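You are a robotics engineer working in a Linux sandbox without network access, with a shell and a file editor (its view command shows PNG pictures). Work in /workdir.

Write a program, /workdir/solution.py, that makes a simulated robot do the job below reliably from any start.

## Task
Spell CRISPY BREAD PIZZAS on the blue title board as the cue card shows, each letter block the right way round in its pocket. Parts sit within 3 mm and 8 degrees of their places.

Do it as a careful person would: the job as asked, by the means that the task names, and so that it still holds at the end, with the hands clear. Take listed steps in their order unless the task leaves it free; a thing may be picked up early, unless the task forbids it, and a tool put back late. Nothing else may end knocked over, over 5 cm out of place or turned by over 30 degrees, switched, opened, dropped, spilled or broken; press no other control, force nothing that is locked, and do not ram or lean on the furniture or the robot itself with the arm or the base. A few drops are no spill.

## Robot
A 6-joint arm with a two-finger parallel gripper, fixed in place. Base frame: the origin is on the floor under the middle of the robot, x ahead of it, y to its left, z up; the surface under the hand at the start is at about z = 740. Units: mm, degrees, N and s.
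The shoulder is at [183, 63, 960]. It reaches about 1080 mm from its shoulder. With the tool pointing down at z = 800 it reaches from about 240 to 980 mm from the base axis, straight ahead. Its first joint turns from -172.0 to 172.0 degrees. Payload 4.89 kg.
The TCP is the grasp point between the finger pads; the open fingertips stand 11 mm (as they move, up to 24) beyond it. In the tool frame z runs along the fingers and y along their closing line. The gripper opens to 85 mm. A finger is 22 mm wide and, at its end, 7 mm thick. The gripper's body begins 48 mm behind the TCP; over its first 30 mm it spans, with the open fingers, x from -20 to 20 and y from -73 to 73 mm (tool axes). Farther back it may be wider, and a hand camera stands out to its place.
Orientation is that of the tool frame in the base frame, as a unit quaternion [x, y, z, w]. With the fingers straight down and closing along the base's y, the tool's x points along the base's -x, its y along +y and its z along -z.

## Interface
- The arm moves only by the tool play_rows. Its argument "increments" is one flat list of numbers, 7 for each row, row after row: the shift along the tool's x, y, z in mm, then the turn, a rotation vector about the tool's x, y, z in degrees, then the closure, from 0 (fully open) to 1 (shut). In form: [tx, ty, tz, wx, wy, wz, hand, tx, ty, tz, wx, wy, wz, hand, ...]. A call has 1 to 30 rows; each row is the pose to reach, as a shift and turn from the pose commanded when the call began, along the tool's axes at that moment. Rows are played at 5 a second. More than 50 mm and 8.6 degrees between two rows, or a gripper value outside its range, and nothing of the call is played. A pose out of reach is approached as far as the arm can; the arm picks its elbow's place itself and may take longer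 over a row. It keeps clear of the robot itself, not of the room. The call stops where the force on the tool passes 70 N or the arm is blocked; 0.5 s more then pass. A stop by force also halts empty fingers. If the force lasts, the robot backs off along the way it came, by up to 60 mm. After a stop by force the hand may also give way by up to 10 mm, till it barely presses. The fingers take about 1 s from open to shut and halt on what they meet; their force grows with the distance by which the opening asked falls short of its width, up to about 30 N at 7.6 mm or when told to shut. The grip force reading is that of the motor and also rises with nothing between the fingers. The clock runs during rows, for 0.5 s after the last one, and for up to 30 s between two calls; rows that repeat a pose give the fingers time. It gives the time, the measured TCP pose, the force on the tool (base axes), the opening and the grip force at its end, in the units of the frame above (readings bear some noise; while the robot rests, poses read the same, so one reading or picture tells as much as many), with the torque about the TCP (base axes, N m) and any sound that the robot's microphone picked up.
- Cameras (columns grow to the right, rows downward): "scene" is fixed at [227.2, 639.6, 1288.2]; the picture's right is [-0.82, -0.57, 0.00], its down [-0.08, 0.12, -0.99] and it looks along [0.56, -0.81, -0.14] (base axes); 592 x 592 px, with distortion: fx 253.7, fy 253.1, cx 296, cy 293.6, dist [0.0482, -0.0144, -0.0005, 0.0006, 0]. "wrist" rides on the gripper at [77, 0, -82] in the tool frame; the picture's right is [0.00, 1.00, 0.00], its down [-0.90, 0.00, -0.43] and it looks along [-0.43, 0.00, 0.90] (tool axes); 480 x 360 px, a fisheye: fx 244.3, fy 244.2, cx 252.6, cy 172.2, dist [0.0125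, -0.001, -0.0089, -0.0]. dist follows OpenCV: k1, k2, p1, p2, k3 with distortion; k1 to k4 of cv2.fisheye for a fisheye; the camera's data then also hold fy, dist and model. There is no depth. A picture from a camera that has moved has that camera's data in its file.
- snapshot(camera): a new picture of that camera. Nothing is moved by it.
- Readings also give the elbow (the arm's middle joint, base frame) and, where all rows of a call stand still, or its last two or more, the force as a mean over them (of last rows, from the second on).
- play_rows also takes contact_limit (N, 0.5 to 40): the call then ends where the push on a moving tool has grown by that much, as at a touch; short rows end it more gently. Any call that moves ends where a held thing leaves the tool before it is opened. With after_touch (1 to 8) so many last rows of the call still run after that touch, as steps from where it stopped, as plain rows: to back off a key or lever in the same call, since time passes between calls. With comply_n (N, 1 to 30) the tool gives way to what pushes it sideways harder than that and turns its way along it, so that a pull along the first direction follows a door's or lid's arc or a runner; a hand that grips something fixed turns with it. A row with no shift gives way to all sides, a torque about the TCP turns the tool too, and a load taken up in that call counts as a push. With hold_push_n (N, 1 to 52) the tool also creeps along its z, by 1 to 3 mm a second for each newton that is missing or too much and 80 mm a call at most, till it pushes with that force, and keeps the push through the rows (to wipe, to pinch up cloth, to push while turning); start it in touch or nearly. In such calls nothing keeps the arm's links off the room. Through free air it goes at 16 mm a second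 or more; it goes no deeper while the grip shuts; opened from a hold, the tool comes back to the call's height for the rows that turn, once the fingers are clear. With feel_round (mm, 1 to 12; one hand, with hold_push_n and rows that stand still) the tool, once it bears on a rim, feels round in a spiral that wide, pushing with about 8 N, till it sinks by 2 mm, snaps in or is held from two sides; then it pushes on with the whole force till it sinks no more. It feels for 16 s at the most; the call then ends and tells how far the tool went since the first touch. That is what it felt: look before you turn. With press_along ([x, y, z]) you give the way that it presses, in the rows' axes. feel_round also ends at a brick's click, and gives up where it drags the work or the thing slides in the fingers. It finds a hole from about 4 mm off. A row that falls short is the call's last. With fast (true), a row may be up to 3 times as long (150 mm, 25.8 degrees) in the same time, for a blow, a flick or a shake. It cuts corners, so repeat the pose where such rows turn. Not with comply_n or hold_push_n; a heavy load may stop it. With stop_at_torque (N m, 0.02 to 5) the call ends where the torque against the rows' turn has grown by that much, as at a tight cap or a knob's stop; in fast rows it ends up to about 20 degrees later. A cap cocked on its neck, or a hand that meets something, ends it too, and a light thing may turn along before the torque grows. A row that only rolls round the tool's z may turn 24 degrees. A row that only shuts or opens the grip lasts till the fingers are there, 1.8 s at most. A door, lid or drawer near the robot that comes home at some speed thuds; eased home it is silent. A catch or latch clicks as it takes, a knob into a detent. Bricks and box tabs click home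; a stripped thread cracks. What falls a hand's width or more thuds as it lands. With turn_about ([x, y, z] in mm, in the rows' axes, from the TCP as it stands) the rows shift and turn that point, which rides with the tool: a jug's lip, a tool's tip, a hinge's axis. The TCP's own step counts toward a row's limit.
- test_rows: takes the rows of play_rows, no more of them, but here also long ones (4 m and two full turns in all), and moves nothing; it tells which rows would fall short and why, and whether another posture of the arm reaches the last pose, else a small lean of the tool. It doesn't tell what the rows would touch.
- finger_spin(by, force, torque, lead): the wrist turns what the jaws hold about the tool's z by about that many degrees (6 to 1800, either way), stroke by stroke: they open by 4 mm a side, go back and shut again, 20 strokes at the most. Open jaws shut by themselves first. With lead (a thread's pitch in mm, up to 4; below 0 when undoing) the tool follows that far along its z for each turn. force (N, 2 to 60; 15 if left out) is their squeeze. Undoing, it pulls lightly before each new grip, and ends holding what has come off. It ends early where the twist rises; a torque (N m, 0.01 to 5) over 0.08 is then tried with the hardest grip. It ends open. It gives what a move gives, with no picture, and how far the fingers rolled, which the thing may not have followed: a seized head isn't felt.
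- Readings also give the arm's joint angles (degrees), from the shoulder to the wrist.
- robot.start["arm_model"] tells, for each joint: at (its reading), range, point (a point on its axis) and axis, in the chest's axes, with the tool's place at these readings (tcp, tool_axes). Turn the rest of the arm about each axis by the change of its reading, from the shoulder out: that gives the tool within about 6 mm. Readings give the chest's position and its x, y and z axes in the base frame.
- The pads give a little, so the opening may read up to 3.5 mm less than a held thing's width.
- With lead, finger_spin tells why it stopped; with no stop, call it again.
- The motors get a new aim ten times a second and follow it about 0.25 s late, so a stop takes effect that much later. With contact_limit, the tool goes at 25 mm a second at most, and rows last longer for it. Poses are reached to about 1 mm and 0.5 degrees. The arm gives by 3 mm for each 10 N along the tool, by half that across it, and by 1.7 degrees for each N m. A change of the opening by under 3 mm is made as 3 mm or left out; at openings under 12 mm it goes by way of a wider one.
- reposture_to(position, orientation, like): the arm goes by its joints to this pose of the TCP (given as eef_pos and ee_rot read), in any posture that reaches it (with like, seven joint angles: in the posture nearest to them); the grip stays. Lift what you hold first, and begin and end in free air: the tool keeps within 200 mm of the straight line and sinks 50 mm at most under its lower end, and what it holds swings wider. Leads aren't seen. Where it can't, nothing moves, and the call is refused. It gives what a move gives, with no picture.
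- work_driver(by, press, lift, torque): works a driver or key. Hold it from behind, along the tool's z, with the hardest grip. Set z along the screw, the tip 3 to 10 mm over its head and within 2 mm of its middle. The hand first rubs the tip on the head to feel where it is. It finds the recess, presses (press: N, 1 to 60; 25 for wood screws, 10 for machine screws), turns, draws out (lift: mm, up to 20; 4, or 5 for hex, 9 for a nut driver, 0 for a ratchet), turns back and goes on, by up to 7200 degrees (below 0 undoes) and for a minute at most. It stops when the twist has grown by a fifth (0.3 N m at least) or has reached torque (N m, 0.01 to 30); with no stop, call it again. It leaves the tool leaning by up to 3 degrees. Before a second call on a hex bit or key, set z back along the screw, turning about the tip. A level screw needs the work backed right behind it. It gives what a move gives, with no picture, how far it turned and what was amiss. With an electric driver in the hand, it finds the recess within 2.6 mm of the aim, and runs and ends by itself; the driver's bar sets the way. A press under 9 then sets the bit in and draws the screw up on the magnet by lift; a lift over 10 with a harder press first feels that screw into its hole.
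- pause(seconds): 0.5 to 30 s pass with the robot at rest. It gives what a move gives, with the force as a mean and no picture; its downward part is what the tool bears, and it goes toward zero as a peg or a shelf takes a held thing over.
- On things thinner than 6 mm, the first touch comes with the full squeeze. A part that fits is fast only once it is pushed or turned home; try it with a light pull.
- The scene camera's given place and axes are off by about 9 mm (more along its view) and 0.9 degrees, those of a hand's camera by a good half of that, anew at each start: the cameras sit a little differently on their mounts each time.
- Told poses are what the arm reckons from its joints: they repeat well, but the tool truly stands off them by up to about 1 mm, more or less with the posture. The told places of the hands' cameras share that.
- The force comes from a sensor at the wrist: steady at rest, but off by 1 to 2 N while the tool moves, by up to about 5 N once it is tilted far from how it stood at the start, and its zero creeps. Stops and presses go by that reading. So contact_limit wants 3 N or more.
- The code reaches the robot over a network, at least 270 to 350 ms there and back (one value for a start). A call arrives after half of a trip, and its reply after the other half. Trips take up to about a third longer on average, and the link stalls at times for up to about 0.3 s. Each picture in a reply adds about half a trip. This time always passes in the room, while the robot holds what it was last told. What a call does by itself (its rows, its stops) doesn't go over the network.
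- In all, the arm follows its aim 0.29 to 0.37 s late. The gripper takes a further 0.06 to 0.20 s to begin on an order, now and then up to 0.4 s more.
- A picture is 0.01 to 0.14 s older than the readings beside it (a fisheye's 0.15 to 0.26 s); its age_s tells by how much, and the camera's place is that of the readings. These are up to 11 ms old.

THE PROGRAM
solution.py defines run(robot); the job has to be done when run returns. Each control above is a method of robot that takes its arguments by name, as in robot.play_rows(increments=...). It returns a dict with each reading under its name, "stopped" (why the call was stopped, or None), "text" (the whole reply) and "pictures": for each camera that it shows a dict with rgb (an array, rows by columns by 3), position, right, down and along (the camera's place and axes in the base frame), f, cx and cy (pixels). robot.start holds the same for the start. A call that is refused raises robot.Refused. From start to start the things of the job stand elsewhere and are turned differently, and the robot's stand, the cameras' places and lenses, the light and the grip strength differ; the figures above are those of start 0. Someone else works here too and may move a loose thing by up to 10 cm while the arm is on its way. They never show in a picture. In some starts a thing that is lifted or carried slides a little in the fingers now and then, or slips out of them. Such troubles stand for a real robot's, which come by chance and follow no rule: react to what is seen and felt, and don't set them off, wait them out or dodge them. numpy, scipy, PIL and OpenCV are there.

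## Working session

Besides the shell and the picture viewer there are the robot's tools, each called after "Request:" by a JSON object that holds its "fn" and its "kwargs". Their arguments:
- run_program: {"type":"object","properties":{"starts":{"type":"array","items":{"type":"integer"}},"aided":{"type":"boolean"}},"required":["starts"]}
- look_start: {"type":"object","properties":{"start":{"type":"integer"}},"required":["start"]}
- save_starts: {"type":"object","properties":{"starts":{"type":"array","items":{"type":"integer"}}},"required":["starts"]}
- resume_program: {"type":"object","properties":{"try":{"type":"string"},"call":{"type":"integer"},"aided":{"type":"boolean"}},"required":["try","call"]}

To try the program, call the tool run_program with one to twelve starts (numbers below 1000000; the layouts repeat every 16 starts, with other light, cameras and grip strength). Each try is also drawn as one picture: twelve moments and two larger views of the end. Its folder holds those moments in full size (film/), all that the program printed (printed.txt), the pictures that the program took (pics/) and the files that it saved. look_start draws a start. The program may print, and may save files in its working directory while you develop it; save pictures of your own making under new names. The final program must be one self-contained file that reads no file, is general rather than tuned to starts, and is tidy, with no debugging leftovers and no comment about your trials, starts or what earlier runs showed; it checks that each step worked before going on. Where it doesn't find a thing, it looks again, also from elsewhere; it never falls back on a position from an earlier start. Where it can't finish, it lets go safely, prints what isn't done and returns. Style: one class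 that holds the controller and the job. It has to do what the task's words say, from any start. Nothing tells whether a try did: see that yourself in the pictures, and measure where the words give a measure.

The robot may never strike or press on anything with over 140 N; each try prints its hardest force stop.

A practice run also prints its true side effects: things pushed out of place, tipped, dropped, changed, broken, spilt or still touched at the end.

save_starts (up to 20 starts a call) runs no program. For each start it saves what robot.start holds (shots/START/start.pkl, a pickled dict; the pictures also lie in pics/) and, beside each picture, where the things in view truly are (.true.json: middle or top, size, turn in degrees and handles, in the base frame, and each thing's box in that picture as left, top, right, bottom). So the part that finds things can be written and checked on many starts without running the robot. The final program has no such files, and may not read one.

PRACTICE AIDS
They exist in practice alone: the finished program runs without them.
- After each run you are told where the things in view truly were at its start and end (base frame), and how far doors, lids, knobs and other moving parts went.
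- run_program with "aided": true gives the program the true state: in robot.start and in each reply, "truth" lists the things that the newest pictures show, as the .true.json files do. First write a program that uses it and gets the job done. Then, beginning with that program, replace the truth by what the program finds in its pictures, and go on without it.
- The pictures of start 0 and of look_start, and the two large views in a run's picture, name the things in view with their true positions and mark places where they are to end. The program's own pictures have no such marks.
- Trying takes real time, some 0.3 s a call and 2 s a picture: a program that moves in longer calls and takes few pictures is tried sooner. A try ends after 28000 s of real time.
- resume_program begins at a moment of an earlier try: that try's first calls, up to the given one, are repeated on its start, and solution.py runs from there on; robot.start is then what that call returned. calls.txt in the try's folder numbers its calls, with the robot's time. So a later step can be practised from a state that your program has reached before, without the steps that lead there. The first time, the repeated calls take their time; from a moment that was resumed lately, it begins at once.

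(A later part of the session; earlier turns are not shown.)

View /workdir/m_scene.png

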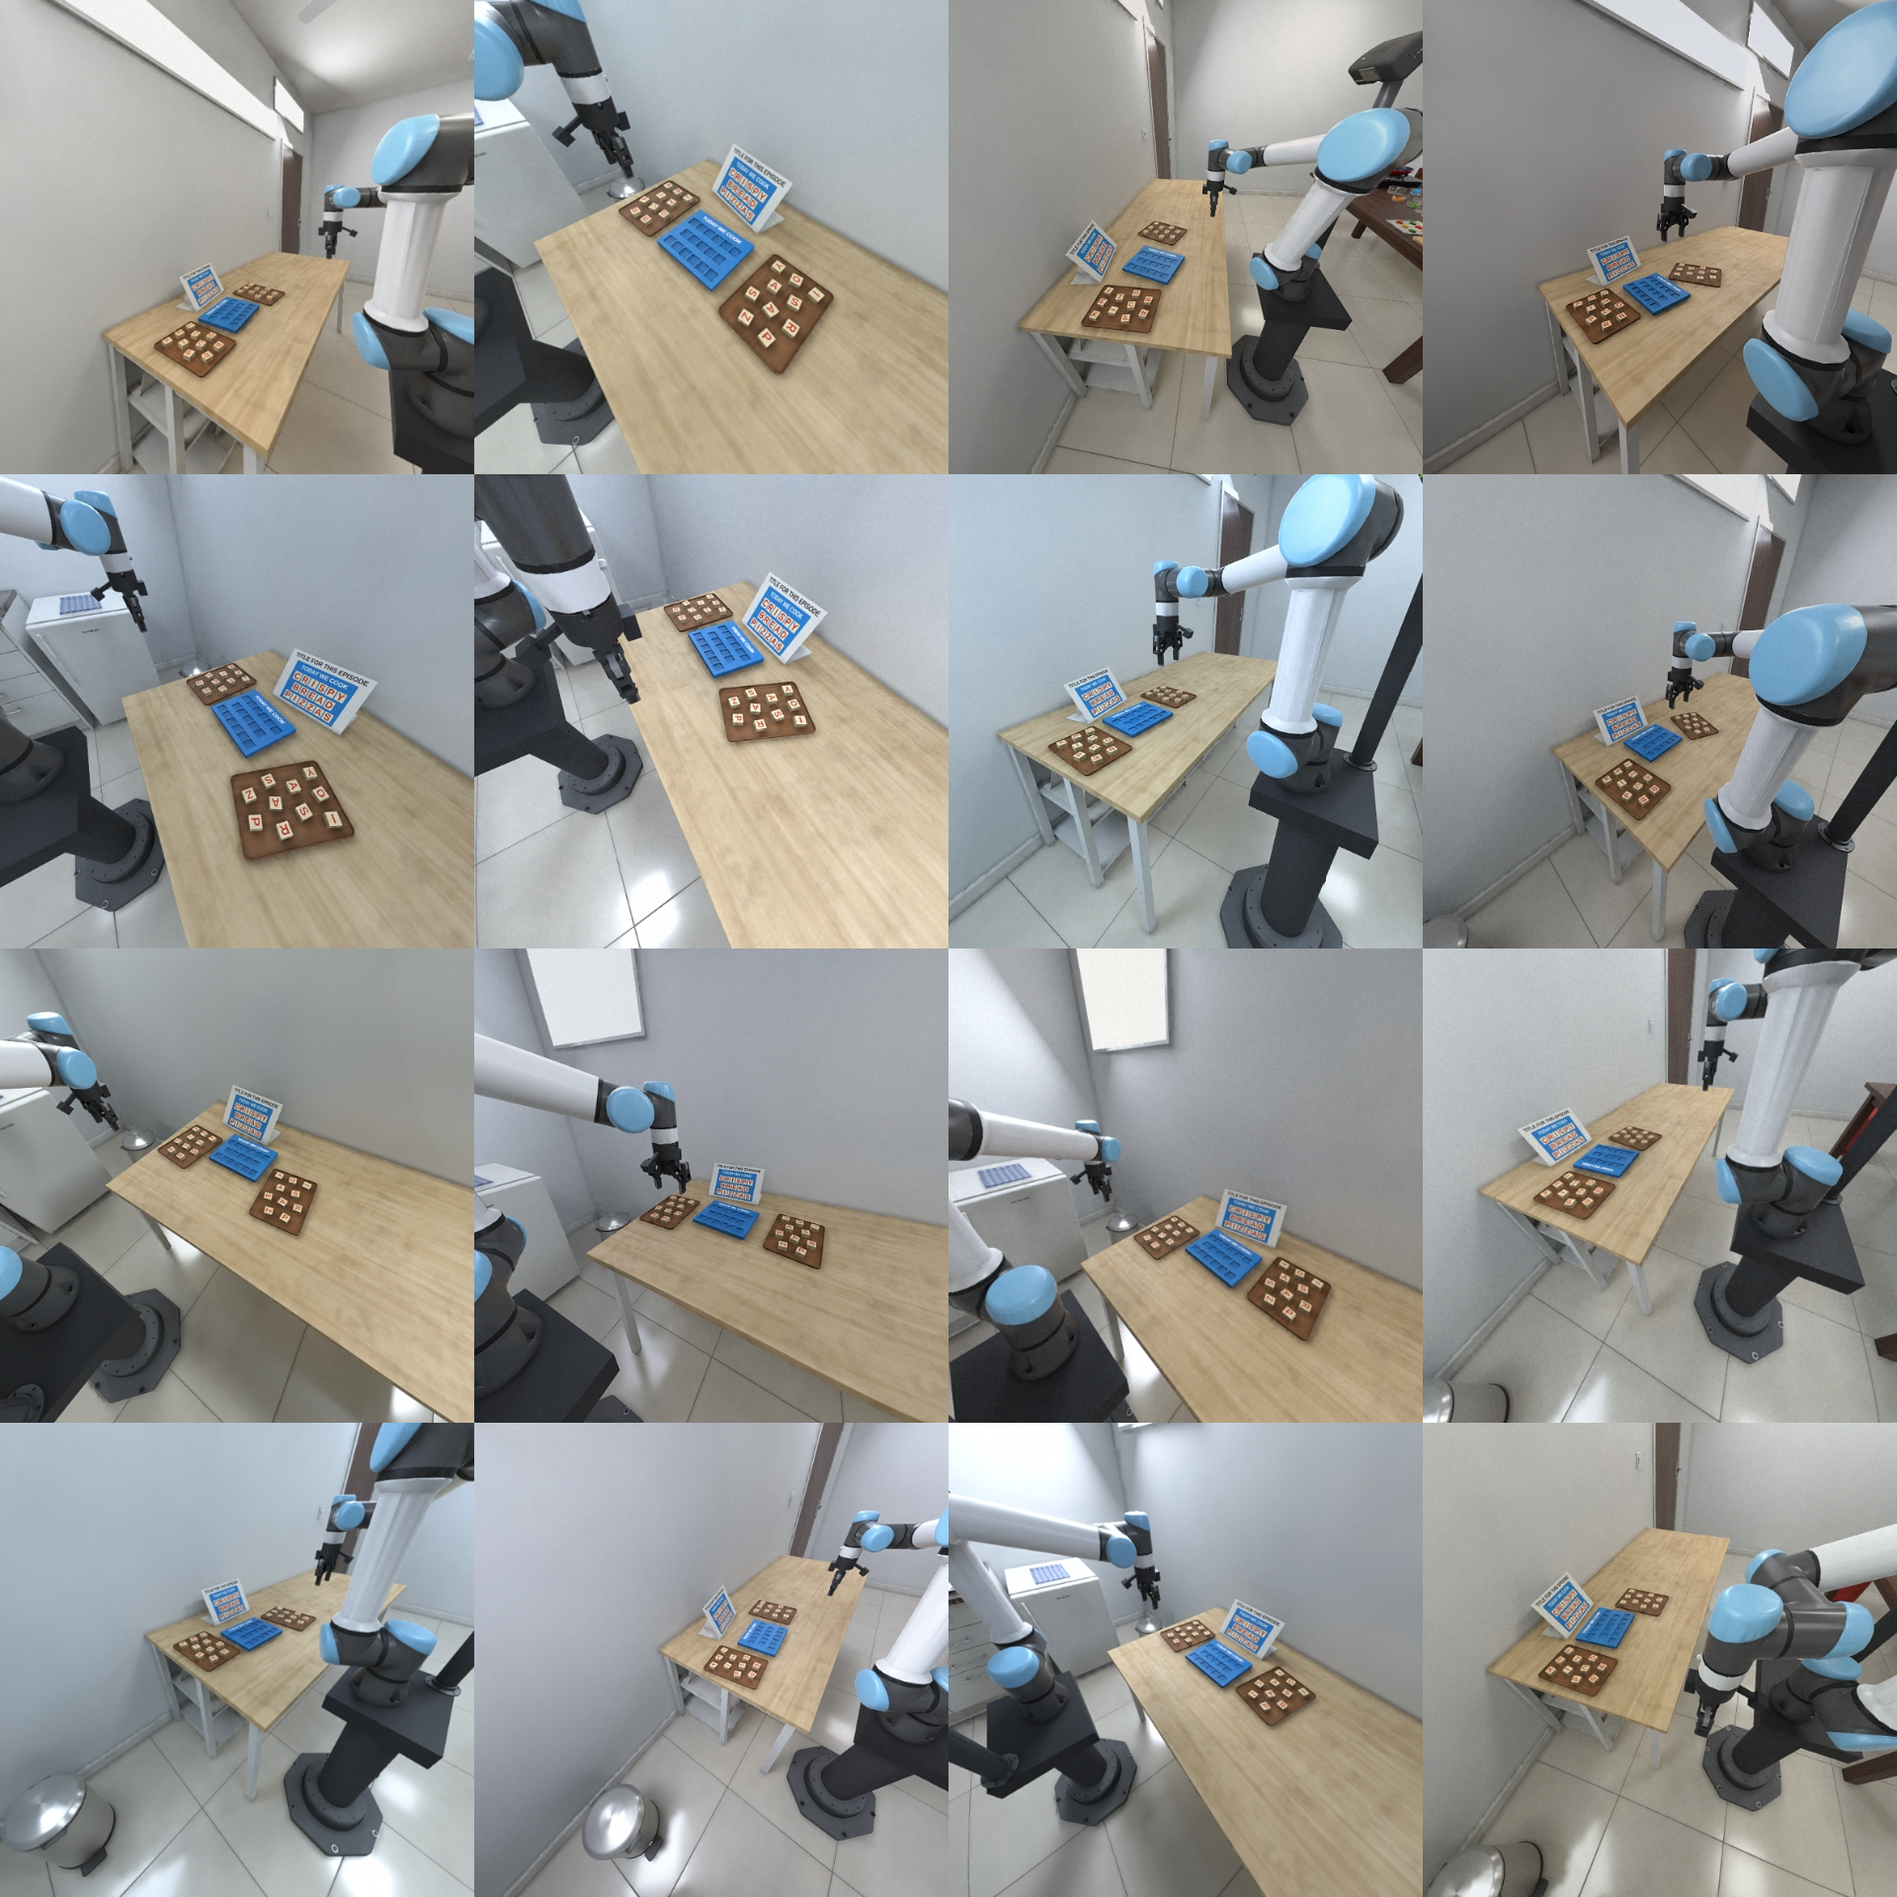

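View /workdir/m_wrist.png

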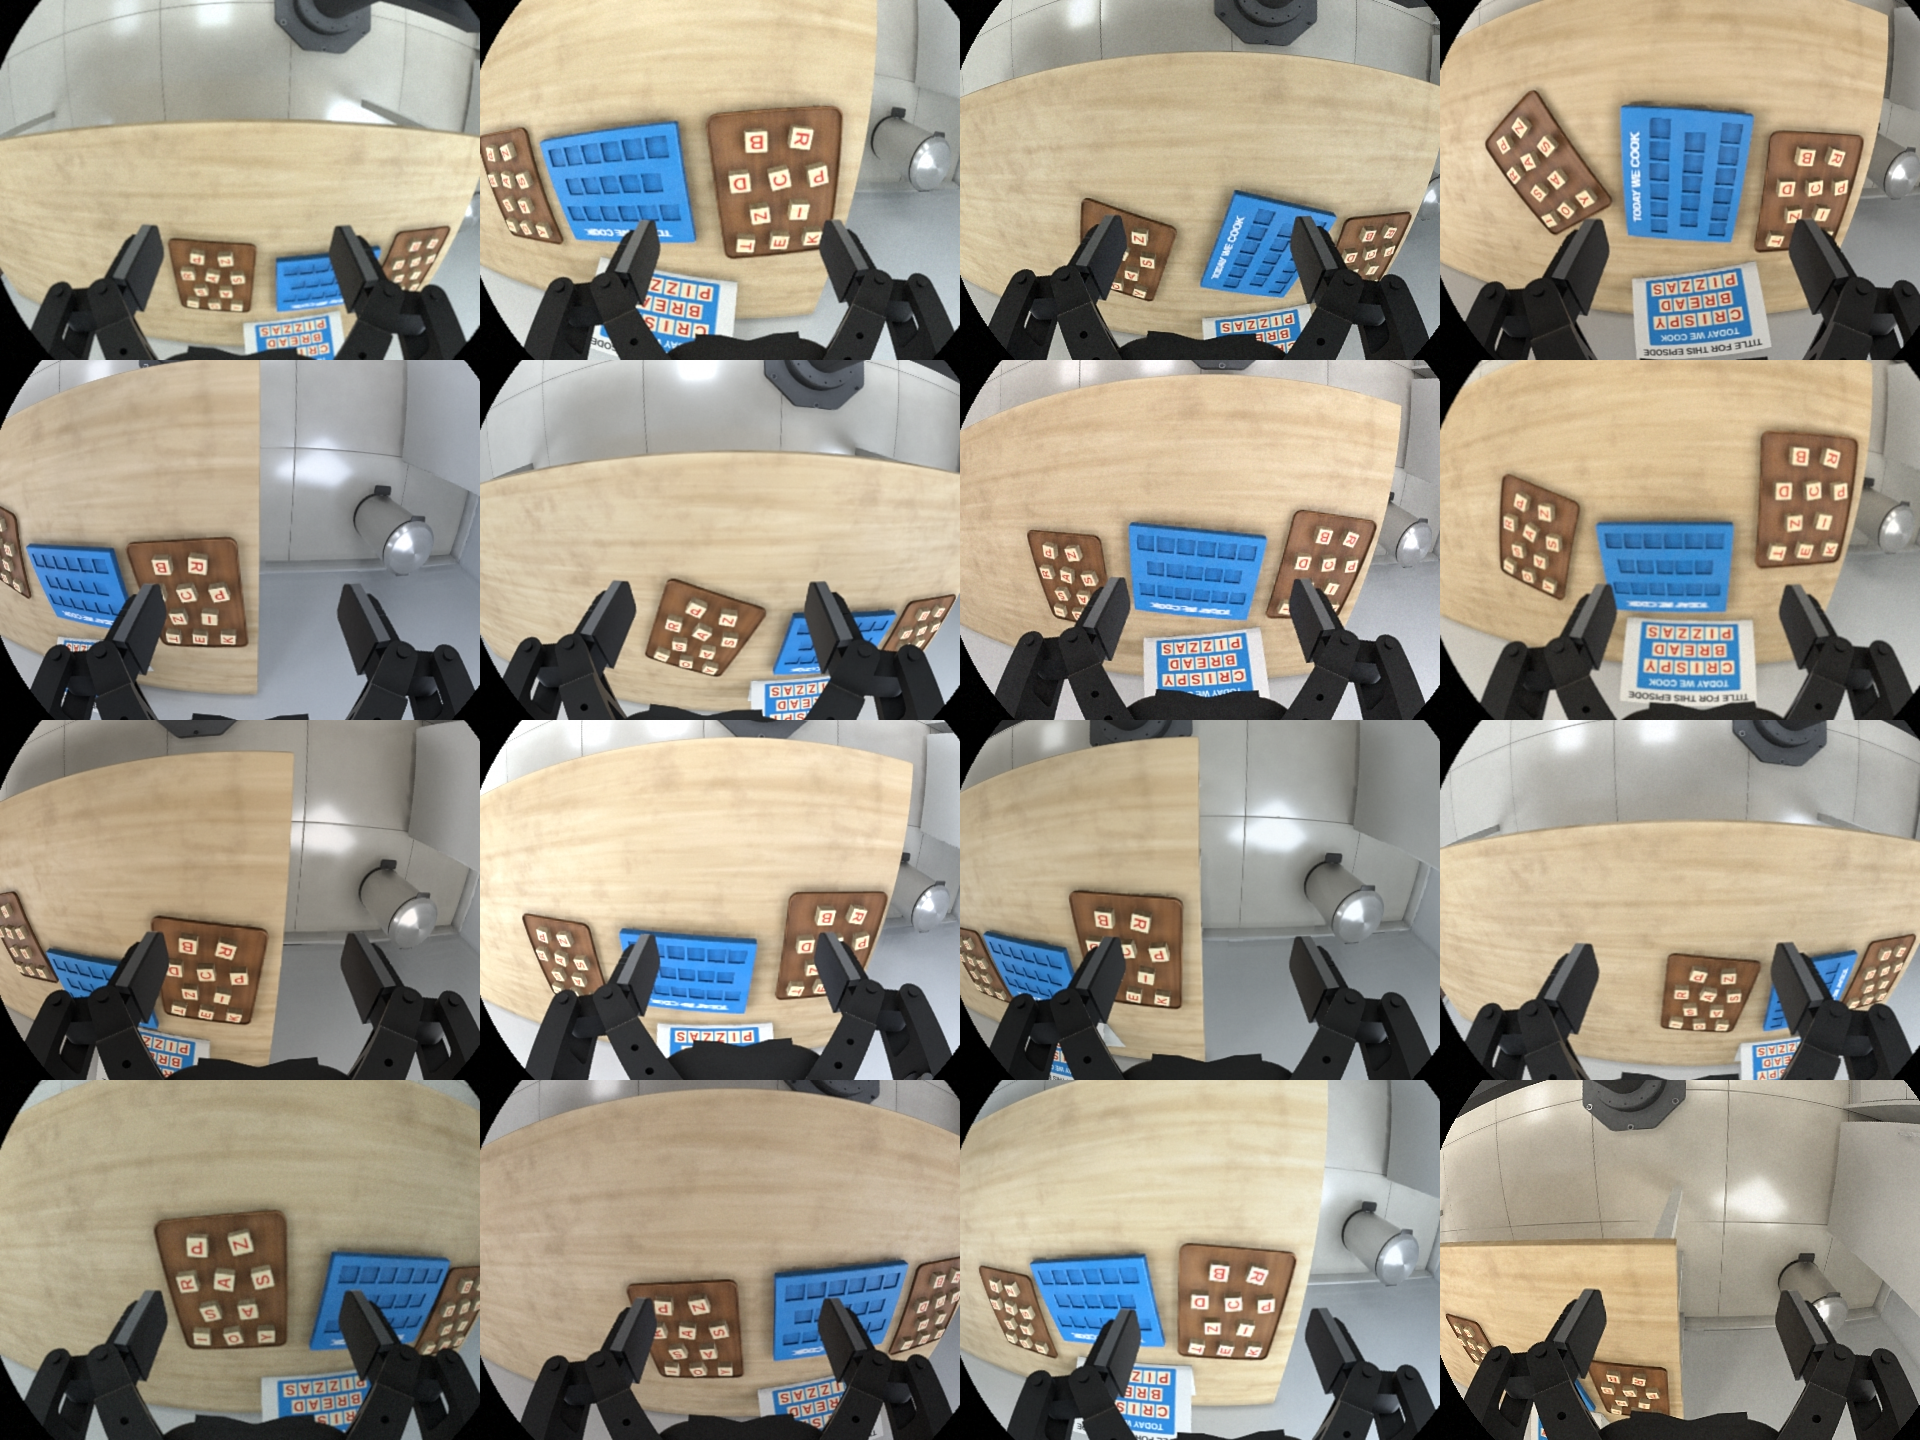

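```bash
cd /workdir; python3 - <<'E'
import json, numpy as np
for i in range(16):
    t=json.load(open(f'shots/{i}/pics/000_scene.true.json'))['things']
    b=t[0]
    r=[np.hypot(*x['centre'][:2]) for x in t[1:]]
    print(i,b['centre'],b['yaw'],'rmax %.0f rmin %.0f'%(max(r),min(r)),' '.join('%s(%d,%d,%d)'%(x['name'][7],x['centre'][0],x['centre'][1],x['yaw']) for x in t[1:]))
E
cat shots/3/pics/000_wrist.true.json | head -c 1500; ls -R runs | head; fc-list | head -30; python3 -c "import matplotlib; print(matplotlib.__version__)"; pip list 2>/dev/null | head -60
```

```text
0 [796.0, -134.0, 751.0] -86.0 rmax 1002 rmin 694 c(750,124,-171) r(753,-478,-179) i(813,156,-98) s(760,-358,-173) p(693,-446,-101) y(884,-365,175) b(688,93,-93) r(689,157,-12) e(874,123,170) a(820,-389,-88) d(749,64,-90) p(751,184,-80) i(877,-485,-10) z(697,-382,-173) z(812,92,4)
1 [659.0, -183.0, 751.0] -86.0 rmax 926 rmin 576 c(632,86,-164) r(642,-521,-175) i(691,124,-92) s(640,-401,-169) p(579,-494,-97) y(764,-400,179) b(574,48,-87) r(568,112,-5) e(756,98,177) a(703,-428,-85) d(638,27,-83) p(627,146,-73) i(766,-520,-6) z(579,-430,-169) z(697,60,10)
2 [671.0, -118.0, 751.0] 165.0 rmax 925 rmin 644 c(694,150,-169) r(651,-474,165) i(756,183,-97) s(692,-361,171) p(602,-427,-118) y(808,-403,159) b(633,118,-92) r(632,182,-10) e(818,152,172) a(741,-408,-105) d(695,90,-88) p(694,210,-78) i(768,-516,-26) z(624,-366,171) z(757,119,5)
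3 [686.0, -57.0, 751.0] 176.0 rmax 855 rmin 656 c(698,191,-170) r(673,-411,-146) i(759,224,-97) s(614,-306,-140) p(605,-417,-68) y(722,-245,-152) b(636,159,-92) r(635,223,-11) e(822,192,172) a(681,-300,-56) d(698,131,-88) p(697,251,-78) i(781,-349,23) z(574,-361,-140) z(760,160,5)
4 [689.0, -113.0, 751.0] -91.0 rmax 830 rmin 624 c(674,150,-167) r(554,-447,164) i(734,185,-94) s(595,-335,170) p(505,-400,-118) y(712,-378,158) b(614,114,-89) r(610,178,-8) e(798,157,175) a(644,-383,-106) d(678,90,-85) p(671,210,-75) i(670,-490,-27) z(527,-340,170) z(738,121,8)
5 [761.0, -119.0, 751.0] -96.0 rmax 939 rmin 705 c(758,153,-172) r(667,-473,161) i(821,183,-100) s(714,-363,168) p(621,-423,-121) y(828,-411,156) b(694,123,-94) r(697,187,-13) e(881,149,169) a(760,-413,-108) d(755,93,-91) p(760,213,-81) i(781,-522,-30) z(646,-364,167) z(818,119,3)
6 [770.0, -79.0, 751.0] -96.0 rmax 1002 rmin 696 c(739,198,-176) r(776,-433,-180) i(804,224,-103) s(784,-313,-173) p(716,-401,-102) y(908,-322,175) b(674,173,-98) r(680,237,-17) e(862,186,166) a(844,-346,-89) d(733,139,-95) p(745,258,-85) i(900,-441,-11) z(720,-337,-173) z(797,160,-1)
7 [694.0, -172.0, 751.0] -90.0 rmax 900 rmin 463 c(520,100,-167) r(585,-519,161) i(580,135,-94) s(632,-408,168) p(539,-469,-121) y(746,-456,156) b(459,64,-89) r(456,128,-8) e(643,106,174) a(678,-458,-108) d(523,40,-86) p(516,160,-76) i(699,-567,-30) z(564,-410,168) z(583,71,8)
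8 [855.0, -128.0, 751.0] -92.0 rmax 951 rmin 701 c(756,144,-177) r(716,-455,-171) i(821,168,-104) s(706,-336,-165) p(652,-433,-93) y(830,-325,-176) b(691,119,-99) r(698,183,-18) e(879,129,165) a(770,-358,-80) d(749,84,-96) p(763,203,-86) i(840,-445,-2) z(647,-369,-165) z(814,105,-2)
9 [774.0, -225.0, 751.0] -95.0 rmax 1053 rmin 630 c(692,62,-170) r(741,-589,178) i(754,94,-98) s(753,-470,-175) p(682,-555,-104) y(876,-482,173) b(629,30,-93) r(630,94,-11) e(816,62,171) a(812,-504,-91) d(691,2,-89) p(692,122,-79) i(864,-602,-13) z(688,-491,-175) z(753,30,4)
10 [688.0, -126.0, 751.0] -94.0 rmax 926 rmin 528 c(579,147,-174) r(680,-457,-177) i(643,175,-102) s(683,-337,-171) p(619,-428,-99) y(807,-340,177) b(514,120,-97) r(519,184,-15) e(702,138,167) a(744,-366,-86) d(574,88,-93) p(583,207,-83) i(804,-460,-8) z(620,-364,-171) z(638,111,0)
11 [804.0, -114.0, 751.0] 4.0 rmax 988 rmin 698 c(754,128,-169) r(758,-431,176) i(815,161,-96) s(775,-312,-178) p(700,-394,-106) y(898,-330,170) b(692,94,-91) r(691,158,-10) e(878,130,172) a(832,-349,-94) d(755,68,-88) p(753,188,-78) i(880,-449,-15) z(710,-331,-178) z(816,97,6)
12 [641.0, -63.0, 751.0] -93.0 rmax 818 rmin 608 c(671,193,-170) r(582,-413,-171) i(733,225,-97) s(572,-294,-165) p(518,-390,-93) y(696,-284,-177) b(609,161,-92) r(609,225,-11) e(795,194,172) a(636,-317,-81) d(671,133,-88) p(670,253,-79) i(705,-404,-2) z(513,-327,-165) z(733,161,5)
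13 [665.0, -230.0, 751.0] -85.0 rmax 1002 rmin 591 c(652,43,-163) r(701,-578,-171) i(710,83,-90) s(692,-458,-165) p(637,-555,-94) y(816,-449,-177) b(595,4,-85) r(587,67,-4) e(775,59,178) a(756,-481,-81) d(660,-16,-82) p(645,103,-72) i(825,-568,-2) z(632,-491,-165) z(718,19,12)
14 [759.0, -182.0, 751.0] -87.0 rmax 1052 rmin 679 c(741,90,-175) r(787,-515,178) i(806,116,-103) s(801,-395,-176) p(729,-480,-104) y(924,-409,172) b(676,64,-98) r(682,127,-16) e(864,78,166) a(859,-430,-92) d(735,30,-94) p(747,149,-84) i(910,-528,-13) z(736,-416,-176) z(800,52,-1)
15 [898.0, -177.0, 751.0] -86.0 rmax 1041 rmin 790 c(850,97,-172) r(784,-509,-176) i(913,127,-99) s(784,-389,-169) p(722,-481,-98) y(908,-389,179) b(787,67,-94) r(789,131,-13) e(974,93,170) a(846,-417,-85) d(848,37,-91) p(852,157,-81) i(908,-509,-7) z(722,-417,-169) z(911,63,3)
{"time_s": 0.0, "things": [{"name": "blue title board", "centre": [686.0, -57.0, 751.0], "size": [256.0, 210.0, 22.0], "yaw": 176.0, "tilt": 0, "foot_top_z": [740.0, 762.0], "box": [180, 104, 313, 241]}, {"name": "letter c block", "centre": [698.0, 191.0, 753.0], "size": [30.0, 30.0, 18.0], "yaw": -170.0, "tilt": 0, "foot_top_z": [744.0, 762.0], "box": [365, 177, 383, 196]}, {"name": "letter r block", "centre": [673.0, -411.0, 753.0], "size": [30.0, 30.0, 18.0], "yaw": -146.0, "tilt": 0, "foot_top_z": [744.0, 762.0], "box": [67, 163, 85, 184]}, {"name": "letter i block", "centre": [759.0, 224.0, 753.0], "size": [30.0, 30.0, 18.0], "yaw": -97.0, "tilt": 0, "foot_top_z": [744.0, 762.0], "box": [371, 203, 391, 222]}, {"name": "letter s block", "centre": [614.0, -306.0, 753.0], "size": [30.0, 30.0, 18.0], "yaw": -140.0, "tilt": 0, "foot_top_z": [744.0, 762.0], "box": [97, 133, 119, 158]}, {"name": "letter p block", "centre": [605.0, -417.0, 753.0], "size":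 [30.0, 30.0, 18.0], "yaw": -68.0, "tilt": 0, "foot_top_z": [744.0, 762.0], "box": [56, 132, 76, 154]}, {"name": "letter y block", "centre": [722.0, -245.0, 753.0], "size": [30.0, 30.0, 18.0], "yaw": -152.0, "tilt": 0, "foot_top_z": [744.0, 762.0], "box": [135, 185, 158, 209]}, {"name": "letter b block", "centre": [636.0, 159.0, 753.0], "size": [30.0, 30.0, 18.0], "yaw": -92.0, "tilt": 0, "foot_top_z": [744.0, 762.0], "box": [354, 147, 376, 166]}, {"name": "letter r block", "centre": [635.0, 223.0, 753.0], "size": [30.0, 30.0, 1runs:
002_start1

runs/002_start1:
pics

runs/002_start1/pics:
000_scene.json
000_scene.png
000_wrist.jsonbash: fc-list: command not found
Traceback (most recent call last):
  File "<string>", line 1, in <module>
    import matplotlib; print(matplotlib.__version__)
    ^^^^^^^^^^^^^^^^^
ModuleNotFoundError: No module named 'matplotlib'
```

```bash
cd /workdir; cat > solution.py <<'E'
import numpy as np, pickle, time
from scipy.spatial.transform import Rotation as Rot

def down(yaw):
    return Rot.from_euler('z', yaw, degrees=True).as_matrix() @ np.diag([-1., 1., -1.])

class Ex:
    def __init__(s, robot):
        s.r = robot; s.last = robot.start; s.log = []; s.hand = 0.0
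    def pose(s):
        return np.array(s.last['eef_pos'], float), Rot.from_quat(s.last['ee_rot']).as_matrix()
    def go(s, p, R, **kw):
        p0, R0 = s.pose()
        d = R0.T @ (np.array(p, float) - p0); w = np.degrees(Rot.from_matrix(R0.T @ R).as_rotvec())
        n = int(max(1, np.ceil(np.linalg.norm(d) / 40), np.ceil(np.linalg.norm(w) / 8)))
        rows = []
        for i in range(1, n + 1):
            rows += list(d * i / n) + list(w * i / n) + [s.hand]
        t = time.time()
        s.last = s.r.play_rows(increments=[float(x) for x in rows], **kw)
        p1, R1 = s.pose()
        print('go', np.round(p, 1), 'err', np.round(p1 - p, 2), np.round(np.degrees(Rot.from_matrix(R.T @ R1).as_rotvec()), 2), s.last['stopped'], list(s.last.get('pictures', {})), s.last['time_s'], s.last['joint angles'])
    def snap(s, tag):
        r = s.r.snapshot(camera='wrist')
        s.log.append(dict(tag=tag, move={k: v for k, v in s.last.items() if k != 'pictures'}, snap=r))
        return r

def run(robot):
    e = Ex(robot)
    T = robot.start['truth']
    print(T[:2] if isinstance(T, list) else T)
    things = T if isinstance(T, list) else T['things']
    b = np.array([t for t in things if 'board' in t['name']][0]['centre'])
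    L = np.array([t['centre'] for t in things if 'letter' in t['name']])
    e.go([b[0] - 60, b[1], 1000], down(0)); print(e.last['text']); print(e.last.keys())
    r = e.snap('high'); print(r['text']); print(r.keys())
    for yaw, z in ((0, 900), (0, 850), (80, 850), (80, 800), (-80, 800), (-80, 850), (0, 800)):
        e.go([b[0] - 20, b[1], z], down(yaw)); e.snap('board')
    for side in (L[L[:, 1] > b[1]], L[L[:, 1] < b[1]]):
        c = side.mean(0)
        e.go([b[0] - 20, b[1], 880], down(0))
        e.go([c[0], c[1], 880], down(0)); e.snap('tray')
        e.go([c[0], c[1], 820], down(0)); e.snap('tray')
        e.go([c[0], c[1], 800], down(60)); e.snap('tray')
    e.go([c[0], c[1], 900], down(0))
    for h in (0.45, 0.62, 1.0):
        e.hand = h; e.go([c[0], c[1], 900], down(0)); e.go([c[0], c[1], 900], down(0)); print(e.last['finger_gap'], e.last['grip_force']); e.snap('hand')
    pickle.dump(dict(start=robot.start, log=e.log), open('log.pkl', 'wb'))
E
```

```text
(no output)
```

Request:
{"fn": "run_program", "kwargs": {"starts": [4], "aided": true}}

```text
start 4: the program ran to its end; ended at 58 s after 40 calls; force stops 0; side effects: none; picture: runs/003_start4/film.png
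truly, at the start (base frame, mm): blue title board middle [689.0, -113.0, 751.0], turned -91.0 degrees; letter c block middle [674.0, 150.0, 753.0], turned -167.0 degrees; letter r block middle [554.0, -447.0, 753.0], turned 164.0 degrees; letter i block middle [734.0, 185.0, 753.0], turned -94.0 degrees; letter s block middle [595.0, -335.0, 753.0], turned 170.0 degrees; letter p block middle [505.0, -400.0, 753.0], turned -118.0 degrees; letter y block middle [712.0, -378.0, 753.0], turned 158.0 degrees; letter b block middle [614.0, 114.0, 753.0], turned -89.0 degrees; letter r block middle [610.0, 178.0, 753.0], turned -8.0 degrees; letter e block middle [798.0, 157.0, 753.0], turned 175.0 degrees; letter a block middle [644.0, -383.0, 753.0], turned -106.0 degrees; letter d block middle [678.0, 90.0, 753.0], turned -85.0 degrees; letter p block middle [671.0, 210.0, 753.0], turned -75.0 degrees; letter i block middle [670.0, -490.0, 753.0], turned -27.0 degrees; letter z block middle [527.0, -340.0, 753.0], turned 170.0 degrees; letter z block middle [738.0, 121.0, 753.0], turned 8.0 degrees
truly, at the end (base frame, mm): blue title board middle [629.0, -126.0, 751.0], turned -82.0 degrees; letter c block middle [674.0, 150.0, 753.0], turned -167.0 degrees; letter r block middle [554.0, -447.0, 753.0], turned 164.0 degrees; letter i block middle [734.0, 185.0, 753.0], turned -94.0 degrees; letter s block middle [595.0, -335.0, 753.0], turned 170.0 degrees; letter p block middle [505.0, -400.0, 753.0], turned -118.0 degrees; letter y block middle [712.0, -378.0, 753.0], turned 158.0 degrees; letter b block middle [614.0, 114.0, 753.0], turned -89.0 degrees; letter r block middle [610.0, 178.0, 753.0], turned -8.0 degrees; letter e block middle [798.0, 157.0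, 753.0], turned 175.0 degrees; letter a block middle [644.0, -383.0, 753.0], turned -106.0 degrees; letter d block middle [678.0, 90.0, 753.0], turned -85.0 degrees; letter p block middle [671.0, 210.0, 753.0], turned -75.0 degrees; letter i block middle [670.0, -490.0, 753.0], turned -27.0 degrees; letter z block middle [527.0, -340.0, 753.0], turned 170.0 degrees; letter z block middle [738.0, 121.0, 753.0], turned 8.0 degrees
113.  850.] err [ 0.3  0.1 -0.4] [-0.03 -0.32 -0.18] None [] 10.8 [-23.1, 27.8, 0.0, 100.7, 128.4, 89.7, -103.3]
go [ 669. -113.  800.] err [-0.6  0.5  0. ] [-0.31  0.19 -0.02] None [] 12.7 [-22.9, 32.3, 0.0, 102.5, 134.7, 90.2, -102.9]
go [ 669. -113.  800.] err [-0.4 -0.3  0.5] [ 0.01 -0.16  0.02] None [] 18.4 [-23.0, 32.3, 0.0, 102.7, 135.1, 90.1, 57.1]
go [ 669. -113.  850.] err [ 0.2 -0.5  0.3] [-0.15 -0.18 -0.14] None [] 20.3 [-23.0, 27.7, 0.0, 100.8, 128.7, 90.1, 56.9]
go [ 669. -113.  800.] err [ 0.4  0.4 -0.8] [-0.23 -0.11  0.23] None [] 23.9 [-23.1, 32.4, 0.0, 102.6, 135.0, 89.8, -22.9]
go [ 669. -113.  880.] err [0.1 0.4 0.1] [-0.23 -0.11  0.34] None [] 26.0 [-23.1, 25.3, 0.0, 99.3, 124.6, 89.8, -22.8]
go [689.6 150.6 880. ] err [-1.52  0.18 -1.1 ] [ 0.23  0.23 -0.23] None [] 28.5 [1.6, 28.6, 0.0, 94.1, 122.5, 90.2, 1.4]
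go [689.6 150.6 820. ] err [ 0.27 -0.62 -0.6 ] [ 0.23  0.34 -0.23] None [] 30.4 [1.5, 33.5, 0.0, 96.6, 129.8, 90.2, 1.3]
go [689.6 150.6 800. ] err [0.17 0.07 0.7 ] [ 0.11 -0.2   0.16] None [] 33.5 [1.5, 35.1, 0.0, 97.5, 132.8, 89.9, -58.4]
go [ 669. -113.  880.] err [-0.7 -0.1 -0.2] [-0.11 -0.11  0.34] None [] 36.6 [-23.1, 25.3, 0.0, 99.4, 124.7, 89.9, -22.8]
go [ 601.  -396.1  880. ] err [ 1.4  -0.36 -0.7 ] [-0.34 -0.23 -0.46] None [] 39.2 [-47.8, 31.5, 0.0, 89.3, 120.7, 89.6, -48.2]
go [ 601.  -396.1  820. ] err [-0.4  -0.06  0.1 ] [0.34 0.11 0.11] None [] 41.2 [-47.7, 35.8, 0.0, 92.5, 128.4, 90.3, -47.6]
go [ 601.  -396.1  800. ] err [ 0.2  -0.26  0.6 ] [0.2  0.11 0.25] None [] 44.3 [-47.7, 37.5, 0.0, 93.0, 130.7, 90.0, -107.6]
go [ 601.  -396.1  900. ] err [-0.1  -0.06  0.4 ] [ 0.11  0.11 -0.23] None [] 47.4 [-47.7, 29.9, 0.0, 88.4, 118.3, 90.2, -47.9]
go [ 601.  -396.1  900. ] err [-0.1  -0.06 -1.3 ] [-0.34 -0.11  0.23] None [] 49.2 [-47.9, 30.1, 0.0, 88.4, 118.2, 89.7, -47.7]
go [ 601.  -396.1  900. ] err [0.5  0.64 0.  ] [ 0.11  0.11 -0.34] None [] 50.4 [-47.6, 30.0, 0.0, 88.4, 118.3, 90.2, -47.9]
47.3 0.1
go [ 601.  -396.1  900. ] err [-0.2  -0.86  0.3 ] [0.11 0.11 0.23] None [] 52.7 [-47.7, 30.0, 0.0, 88.3, 118.3, 90.2, -47.5]
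go [ 601.  -396.1  900. ] err [ 0.5   0.54 -0.1 ] [-0.34 -0.11 -0.23] None [] 53.9 [-47.8, 30.0, 0.0, 88.3, 118.1, 89.7, -48.0]
32.5 0.0
go [ 601.  -396.1  900. ] err [ 0.1  -0.26  0.1 ] [0.23 0.23 0.34] None [] 56.2 [-47.7, 30.0, 0.0, 88.4, 118.3, 90.2, -47.4]
go [ 601.  -396.1  900. ] err [ 0.2  -0.26  0.1 ] [-0.34 -0.11 -0.23] None [] 57.4 [-47.8, 30.0, 0.0, 88.3, 118.2, 89.7, -48.0]
0.0 29.5
```

```bash
cd /workdir; ls runs/003_start4 runs/003_start4/pics; head -c 3500 runs/003_start4/printed.txt; head -12 runs/003_start4/calls.txt | cut -c1-200; python3 - <<'E'
import pickle, cv2, numpy as np
d=pickle.load(open('runs/003_start4/log.pkl','rb'))
im=[l['snap']['pictures']['wrist']['rgb'] for l in d['log']]
print(len(im))
cv2.imwrite('m.png',np.vstack([np.hstack(im[i*3:i*3+3]) for i in range(3)])[:,:,::-1])
E
```

```text
runs/003_start4:
calls.txt
film
film.png
log.pkl
pics
printed.txt
solution.py

runs/003_start4/pics:
000_scene.json
000_scene.png
000_wrist.json
000_wrist.png
002_wrist.json
002_wrist.png
005_wrist.json
005_wrist.png
007_wrist.json
007_wrist.png
010_wrist.json
010_wrist.png
012_wrist.json
012_wrist.png
015_wrist.json
015_wrist.png
017_wrist.json
017_wrist.png
020_wrist.json
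020_wrist.png
023_wrist.json
023_wrist.png
026_wrist.json
026_wrist.png
028_wrist.json
028_wrist.png
032_wrist.json
032_wrist.png
034_wrist.json
034_wrist.png
037_wrist.json
037_wrist.png
042_wrist.json
042_wrist.png
045_wrist.json
045_wrist.png
049_wrist.json
049_wrist.png
[{'name': 'blue title board', 'centre': [689.0, -113.0, 751.0], 'size': [256.0, 210.0, 22.0], 'yaw': -91.0, 'tilt': 0, 'foot_top_z': [740.0, 762.0]}, {'name': 'letter c block', 'centre': [674.0, 150.0, 753.0], 'size': [30.0, 30.0, 18.0], 'yaw': -167.0, 'tilt': 0, 'foot_top_z': [744.0, 762.0]}]
go [ 629. -113. 1000.] err [ 0.3 -0.5 -0.5] [-0.11  0.11  0.  ] None [] 3.0 [-24.6, 13.1, 0.0, 96.6, 109.5, 89.9, -24.6]
time_s: 3.0
eef_pos: [629.3, -113.5, 999.5]
ee_rot: [0.0, 1.0, 0.001, -0.001]
ft_force: [-0.8, 0.0, 0.3]
ft_torque: [-0.01, -0.11, 0.0]
finger_gap: 85.2
grip_force: 0.0
joint angles: [-24.6, 13.1, 0.0, 96.6, 109.5, 89.9, -24.6]
elbow: [149.8, -34.0, 1374.0]
joints allow a turn about the tool's z of: [200.0, -150.0]
chest position: [-0.1, -0.0, 960.0]
chest axes: [[1.0, -0.0001, 0.0], [0.0001, 1.0, 0.0], [0.0, 0.0, 1.0]]
dict_keys(['stopped', 'text', 'time_s', 'eef_pos', 'ee_rot', 'ft_force', 'ft_torque', 'finger_gap', 'grip_force', 'joint angles', 'elbow', "joints allow a turn about the tool's z of", 'chest position', 'chest axes', 'truth', 'pictures'])
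taken
dict_keys(['stopped', 'text', 'taken', 'truth', 'pictures'])
go [ 669. -113.  900.] err [-0.2  0.1  0.5] [0.   0.11 0.  ] None [] 5.1 [-23.0, 23.8, 0.0, 97.9, 121.6, 90.1, -23.0]
go [ 669. -113.  850.] err [ 0.3 -0.3  0.3] [ 0.23 -0.34  0.  ] None [] 7.1 [-23.0, 27.7, 0.0, 100.9, 128.9, 90.1, -23.0]
go [ 669. -113.  850.] err [ 0.3  0.1 -0.4] [-0.03 -0.32 -0.18] None [] 10.8 [-23.1, 27.8, 0.0, 100.7, 128.4, 89.7, -103.3]
go [ 669. -113.  800.] err [-0.6  0.5  0. ] [-0.31  0.19 -0.02] None [] 12.7 [-22.9, 32.3, 0.0, 102.5, 134.7, 90.2, -102.9]
go [ 669. -113.  800.] err [-0.4 -0.3  0.5] [ 0.01 -0.16  0.02] None [] 18.4 [-23.0, 32.3, 0.0, 102.7, 135.1, 90.1, 57.1]
go [ 669. -113.  850.] err [ 0.2 -0.5  0.3] [-0.15 -0.18 -0.14] None [] 20.3 [-23.0, 27.7, 0.0, 100.8, 128.7, 90.1, 56.9]
go [ 669. -113.  800.] err [ 0.4  0.4 -0.8] [-0.23 -0.11  0.23] None [] 23.9 [-23.1, 32.4, 0.0, 102.6, 135.0, 89.8, -22.9]
go [ 669. -113.  880.] err [0.1 0.4 0.1] [-0.23 -0.11  0.34] None [] 26.0 [-23.1, 25.3, 0.0, 99.3, 124.6, 89.8, -22.8]
go [689.6 150.6 880. ] err [-1.52  0.18 -1.1 ] [ 0.23  0.23 -0.23] None [] 28.5 [1.6, 28.6, 0.0, 94.1, 122.5, 90.2, 1.4]
go [689.6 150.6 820. ] err [ 0.27 -0.62 -0.6 ] [ 0.23  0.34 -0.23] None [] 30.4 [1.5, 33.5, 0.0, 96.6, 129.8, 90.2, 1.3]
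go [689.6 150.6 800. ] err [0.17 0.07 0.7 ] [ 0.11 -0.2   0.16] None [] 33.5 [1.5, 35.1, 0.0, 97.5, 132.8, 89.9, -58.4]
go [ 669. -113.  880.] err [-0.7 -0.1 -0.2] [-0.11 -0.11  0.34] None [] 36.6 [-23.1, 25.3, 0.0, 99.4, 124.7, 89.9, -22.8]
go [ 601.  -396.1  880. ] err [ 1.4  -0.36 -0.7 ] [-0.34 -0.23 -0.46] None [] 39.2 [-47.8, 31.5, 0.0, 89.3, 120.7, 89.6, -48.2]
go [ 601.  -396.1  820. ] err [-0.4  -0.06  0.1 ] [0.34 0.11 0.11] None [] 41.2 [-47.7, 35.8, 0.0, 92.5, 128.4, 90.3, -47.6]
go [ 601.  -396.1  800. ] err [ 0.2  -0.26  0.6 ] [0.2  0.11 0.25] None [] 44.3 [-47.7, 37.5, 0.0, 93.0, 130.7, 90.0, -107.6]
go [ 601.  -396.1  900. ] err [-0.1  -0.06  0.4 ] [ 0.11  0.11 -0.23] None [] 47.4 [-47.7, 29.9, 0.0, 88.4, 118.3, 90.2, -47.9]
go [ 601.  -396.1  900. ] err [-0.1  -0.06 -1.3 ] [-0.34 -0.11  0.23] None [] 49.2 [-47.9, 30.1, 0.0, 88.4, 118.2, 89.7, -47.7]
go [ 601.  -396.1  900. ] err [0.5  0.64 0.  ] [ 0.11  0.11 -0.34] None [] 50.4 [-47.6, 30.0, 0.0, 88.4, 118.3, 90.2, -47.9]
47.3 0.1
go [ 601.  -396.1  900. ] err [-0.2  -0.86  0.3 ] [0.11 0.11 0.23] None [] 52.7 [-47.7, 30.0, 0.0, 88.3, 118.3, 90.2, -47.5]
go 1 3.0 s play_rows
2 3.4 s snapshot
3 5.1 s play_rows
4 5.5 s snapshot
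5 7.1 s play_rows
6 7.4 s snapshot
7 10.8 s play_rows
8 11.1 s snapshot
9 12.7 s play_rows
10 13.1 s snapshot
11 18.4 s play_rows
12 18.8 s snapshot
17
```

View /workdir/m.png

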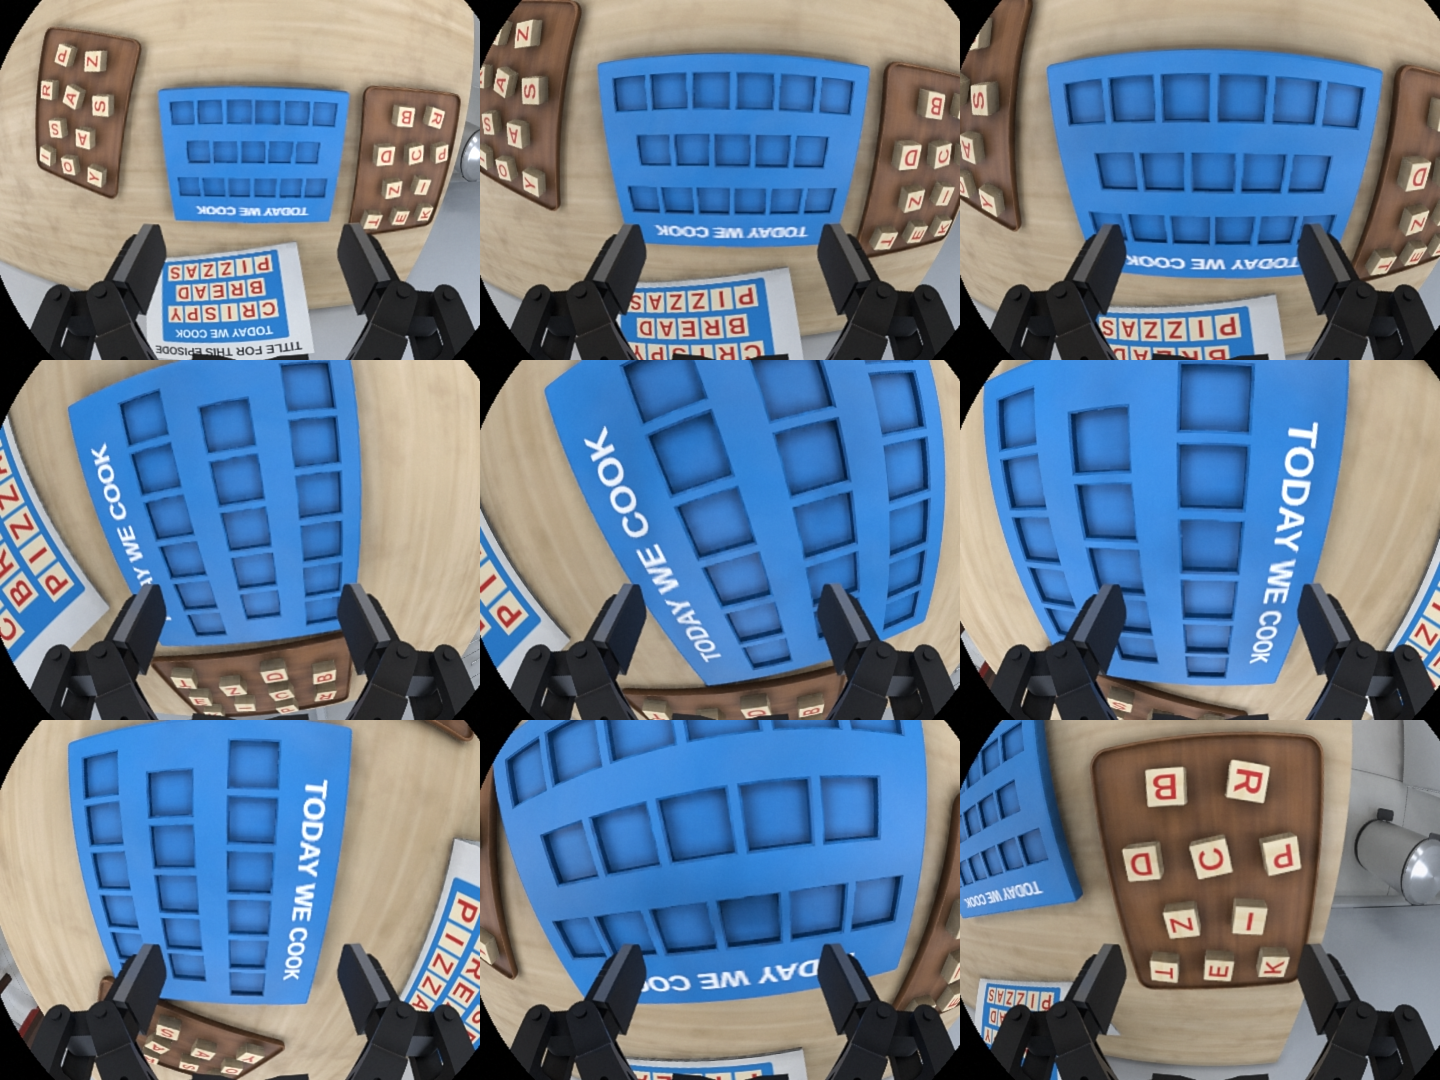

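```bash
cd /workdir; cat > geo.py <<'E'
import numpy as np, cv2, pickle
from scipy.spatial.transform import Rotation as Rot
def camR(p): return np.array([p['right'],p['down'],p['along']]).T
def proj(p,X,C=None,R=None):
    C=p['position'] if C is None else C; R=camR(p) if R is None else R
    q=(X-C)@R; r=np.hypot(q[...,0],q[...,1]); th=np.arctan2(r,q[...,2]); k=p['dist']; t2=th*th
    d=th*(1+t2*(k[0]+t2*(k[1]+t2*(k[2]+t2*k[3]))))/np.maximum(r,1e-9)
    return np.stack([p['cx']+p['f']*d*q[...,0],p['cy']+p['fy']*d*q[...,1]],-1)
def rect(p,c,yaw,z,w,h,res,C=None,R=None):
    u,v=np.meshgrid((np.arange(int(w/res))+.5)*res-w/2,h/2-(np.arange(int(h/res))+.5)*res)
    a=np.radians(yaw)
    X=np.stack([c[0]+u*np.cos(a)-v*np.sin(a),c[1]+u*np.sin(a)+v*np.cos(a),np.full_like(u,z)],-1)
    m=proj(p,X,C,R).astype(np.float32)
    return cv2.remap(p['rgb'],m[...,0],m[...,1],cv2.INTER_CUBIC)
E
python3 - <<'E'
from geo import *
d=pickle.load(open('runs/003_start4/log.pkl','rb'))
for l in d['log']:
    p=l['snap']['pictures']['wrist']; m=l['move']
    Rt=Rot.from_quat(m['ee_rot']).as_matrix()
    b=[t for t in l['snap']['truth'] if 'board' in t['name']]
    print(l['tag'],m['time_s'],np.round(Rt.T@(p['position']-m['eef_pos']),2),np.round(np.degrees(Rot.from_matrix(Rt.T@camR(p)).as_rotvec()),2),p['age_s'],[(x['centre'],x['yaw']) for x in b],len(l['snap']['truth']))
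print(d['log'][0]['snap']['truth'][:2])
o=[rect(d['log'][i]['snap']['pictures']['wrist'],[689,-113],-91,756,280,230,0.4) for i in (1,3,6,7)]
cv2.imwrite('m.png',np.vstack([np.hstack(o[:2]),np.hstack(o[2:])])[:,:,::-1])
im=[l['snap']['pictures']['wrist']['rgb'] for l in d['log']]
cv2.imwrite('m2.png',np.vstack([np.hstack([im[i] for i in r]) for r in ((9,10,12),(13,15,16))])[:,:,::-1])
E
```

```text
high 3.0 [ 77.46  -0.14 -80.45] [-19.97 -20.13  88.47] 0.182 [([689.0, -113.0, 751.0], -91.0)] 16
board 5.1 [ 77.16  -0.8  -80.25] [-20.07 -20.05  88.45] 0.176 [([689.0, -113.0, 751.0], -91.0)] 16
board 7.1 [ 76.92  -0.42 -80.56] [-19.96 -19.95  88.47] 0.17 [([689.0, -113.0, 751.0], -91.0)] 16
board 10.8 [ 77.92   0.18 -80.14] [-19.94 -20.03  88.56] 0.174 [([689.0, -113.0, 751.0], -91.0)] 16
board 12.7 [ 77.53  -0.16 -80.55] [-19.91 -20.12  88.45] 0.191 [([629.0, -126.0, 751.0], -82.0)] 16
board 18.4 [ 76.16  -0.19 -80.01] [-20.02 -19.93  88.43] 0.192 [([629.0, -126.0, 751.0], -82.0)] 16
board 20.3 [ 76.33  -0.22 -80.04] [-19.87 -20.07  88.5 ] 0.176 [([629.0, -126.0, 751.0], -82.0)] 16
board 23.9 [ 76.94  -0.69 -80.36] [-19.99 -19.98  88.49] 0.19 [([629.0, -126.0, 751.0], -82.0)] 16
tray 28.5 [ 76.83  -0.92 -80.49] [-20.05 -19.96  88.5 ] 0.18 [([629.0, -126.0, 751.0], -82.0)] 16
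tray 30.4 [ 77.09  -0.71 -80.34] [-20.14 -20.06  88.5 ] 0.174 [([629.0, -126.0, 751.0], -82.0)] 16
tray 33.5 [ 77.54  -0.38 -80.07] [-19.98 -20.02  88.61] 0.189 [([629.0, -126.0, 751.0], -82.0)] 16
tray 39.2 [ 76.59  -0.21 -80.31] [-19.84 -20.07  88.5 ] 0.18 [([629.0, -126.0, 751.0], -82.0)] 16
tray 41.2 [ 76.86  -0.84 -80.34] [-20.08 -19.98  88.45] 0.174 [([629.0, -126.0, 751.0], -82.0)] 16
tray 44.3 [ 77.36  -0.51 -80.24] [-20.06 -20.02  88.46] 0.166 [([629.0, -126.0, 751.0], -82.0)] 16
hand 50.4 [ 76.97  -0.6  -80.44] [-20.01 -19.96  88.52] 0.17 [([629.0, -126.0, 751.0], -82.0)] 16
hand 53.9 [ 76.94  -0.61 -80.46] [-19.92 -20.04  88.5 ] 0.164 [([629.0, -126.0, 751.0], -82.0)] 16
hand 57.4 [ 77.14  -0.61 -80.36] [-19.92 -20.06  88.49] 0.192 [([629.0, -126.0, 751.0], -82.0)] 16
[{'name': 'blue title board', 'centre': [689.0, -113.0, 751.0], 'size': [256.0, 210.0, 22.0], 'yaw': -91.0, 'tilt': 0, 'foot_top_z': [740.0, 762.0]}, {'name': 'letter c block', 'centre': [674.0, 150.0, 753.0], 'size': [30.0, 30.0, 18.0], 'yaw': -167.0, 'tilt': 0, 'foot_top_z': [744.0, 762.0]}]
```

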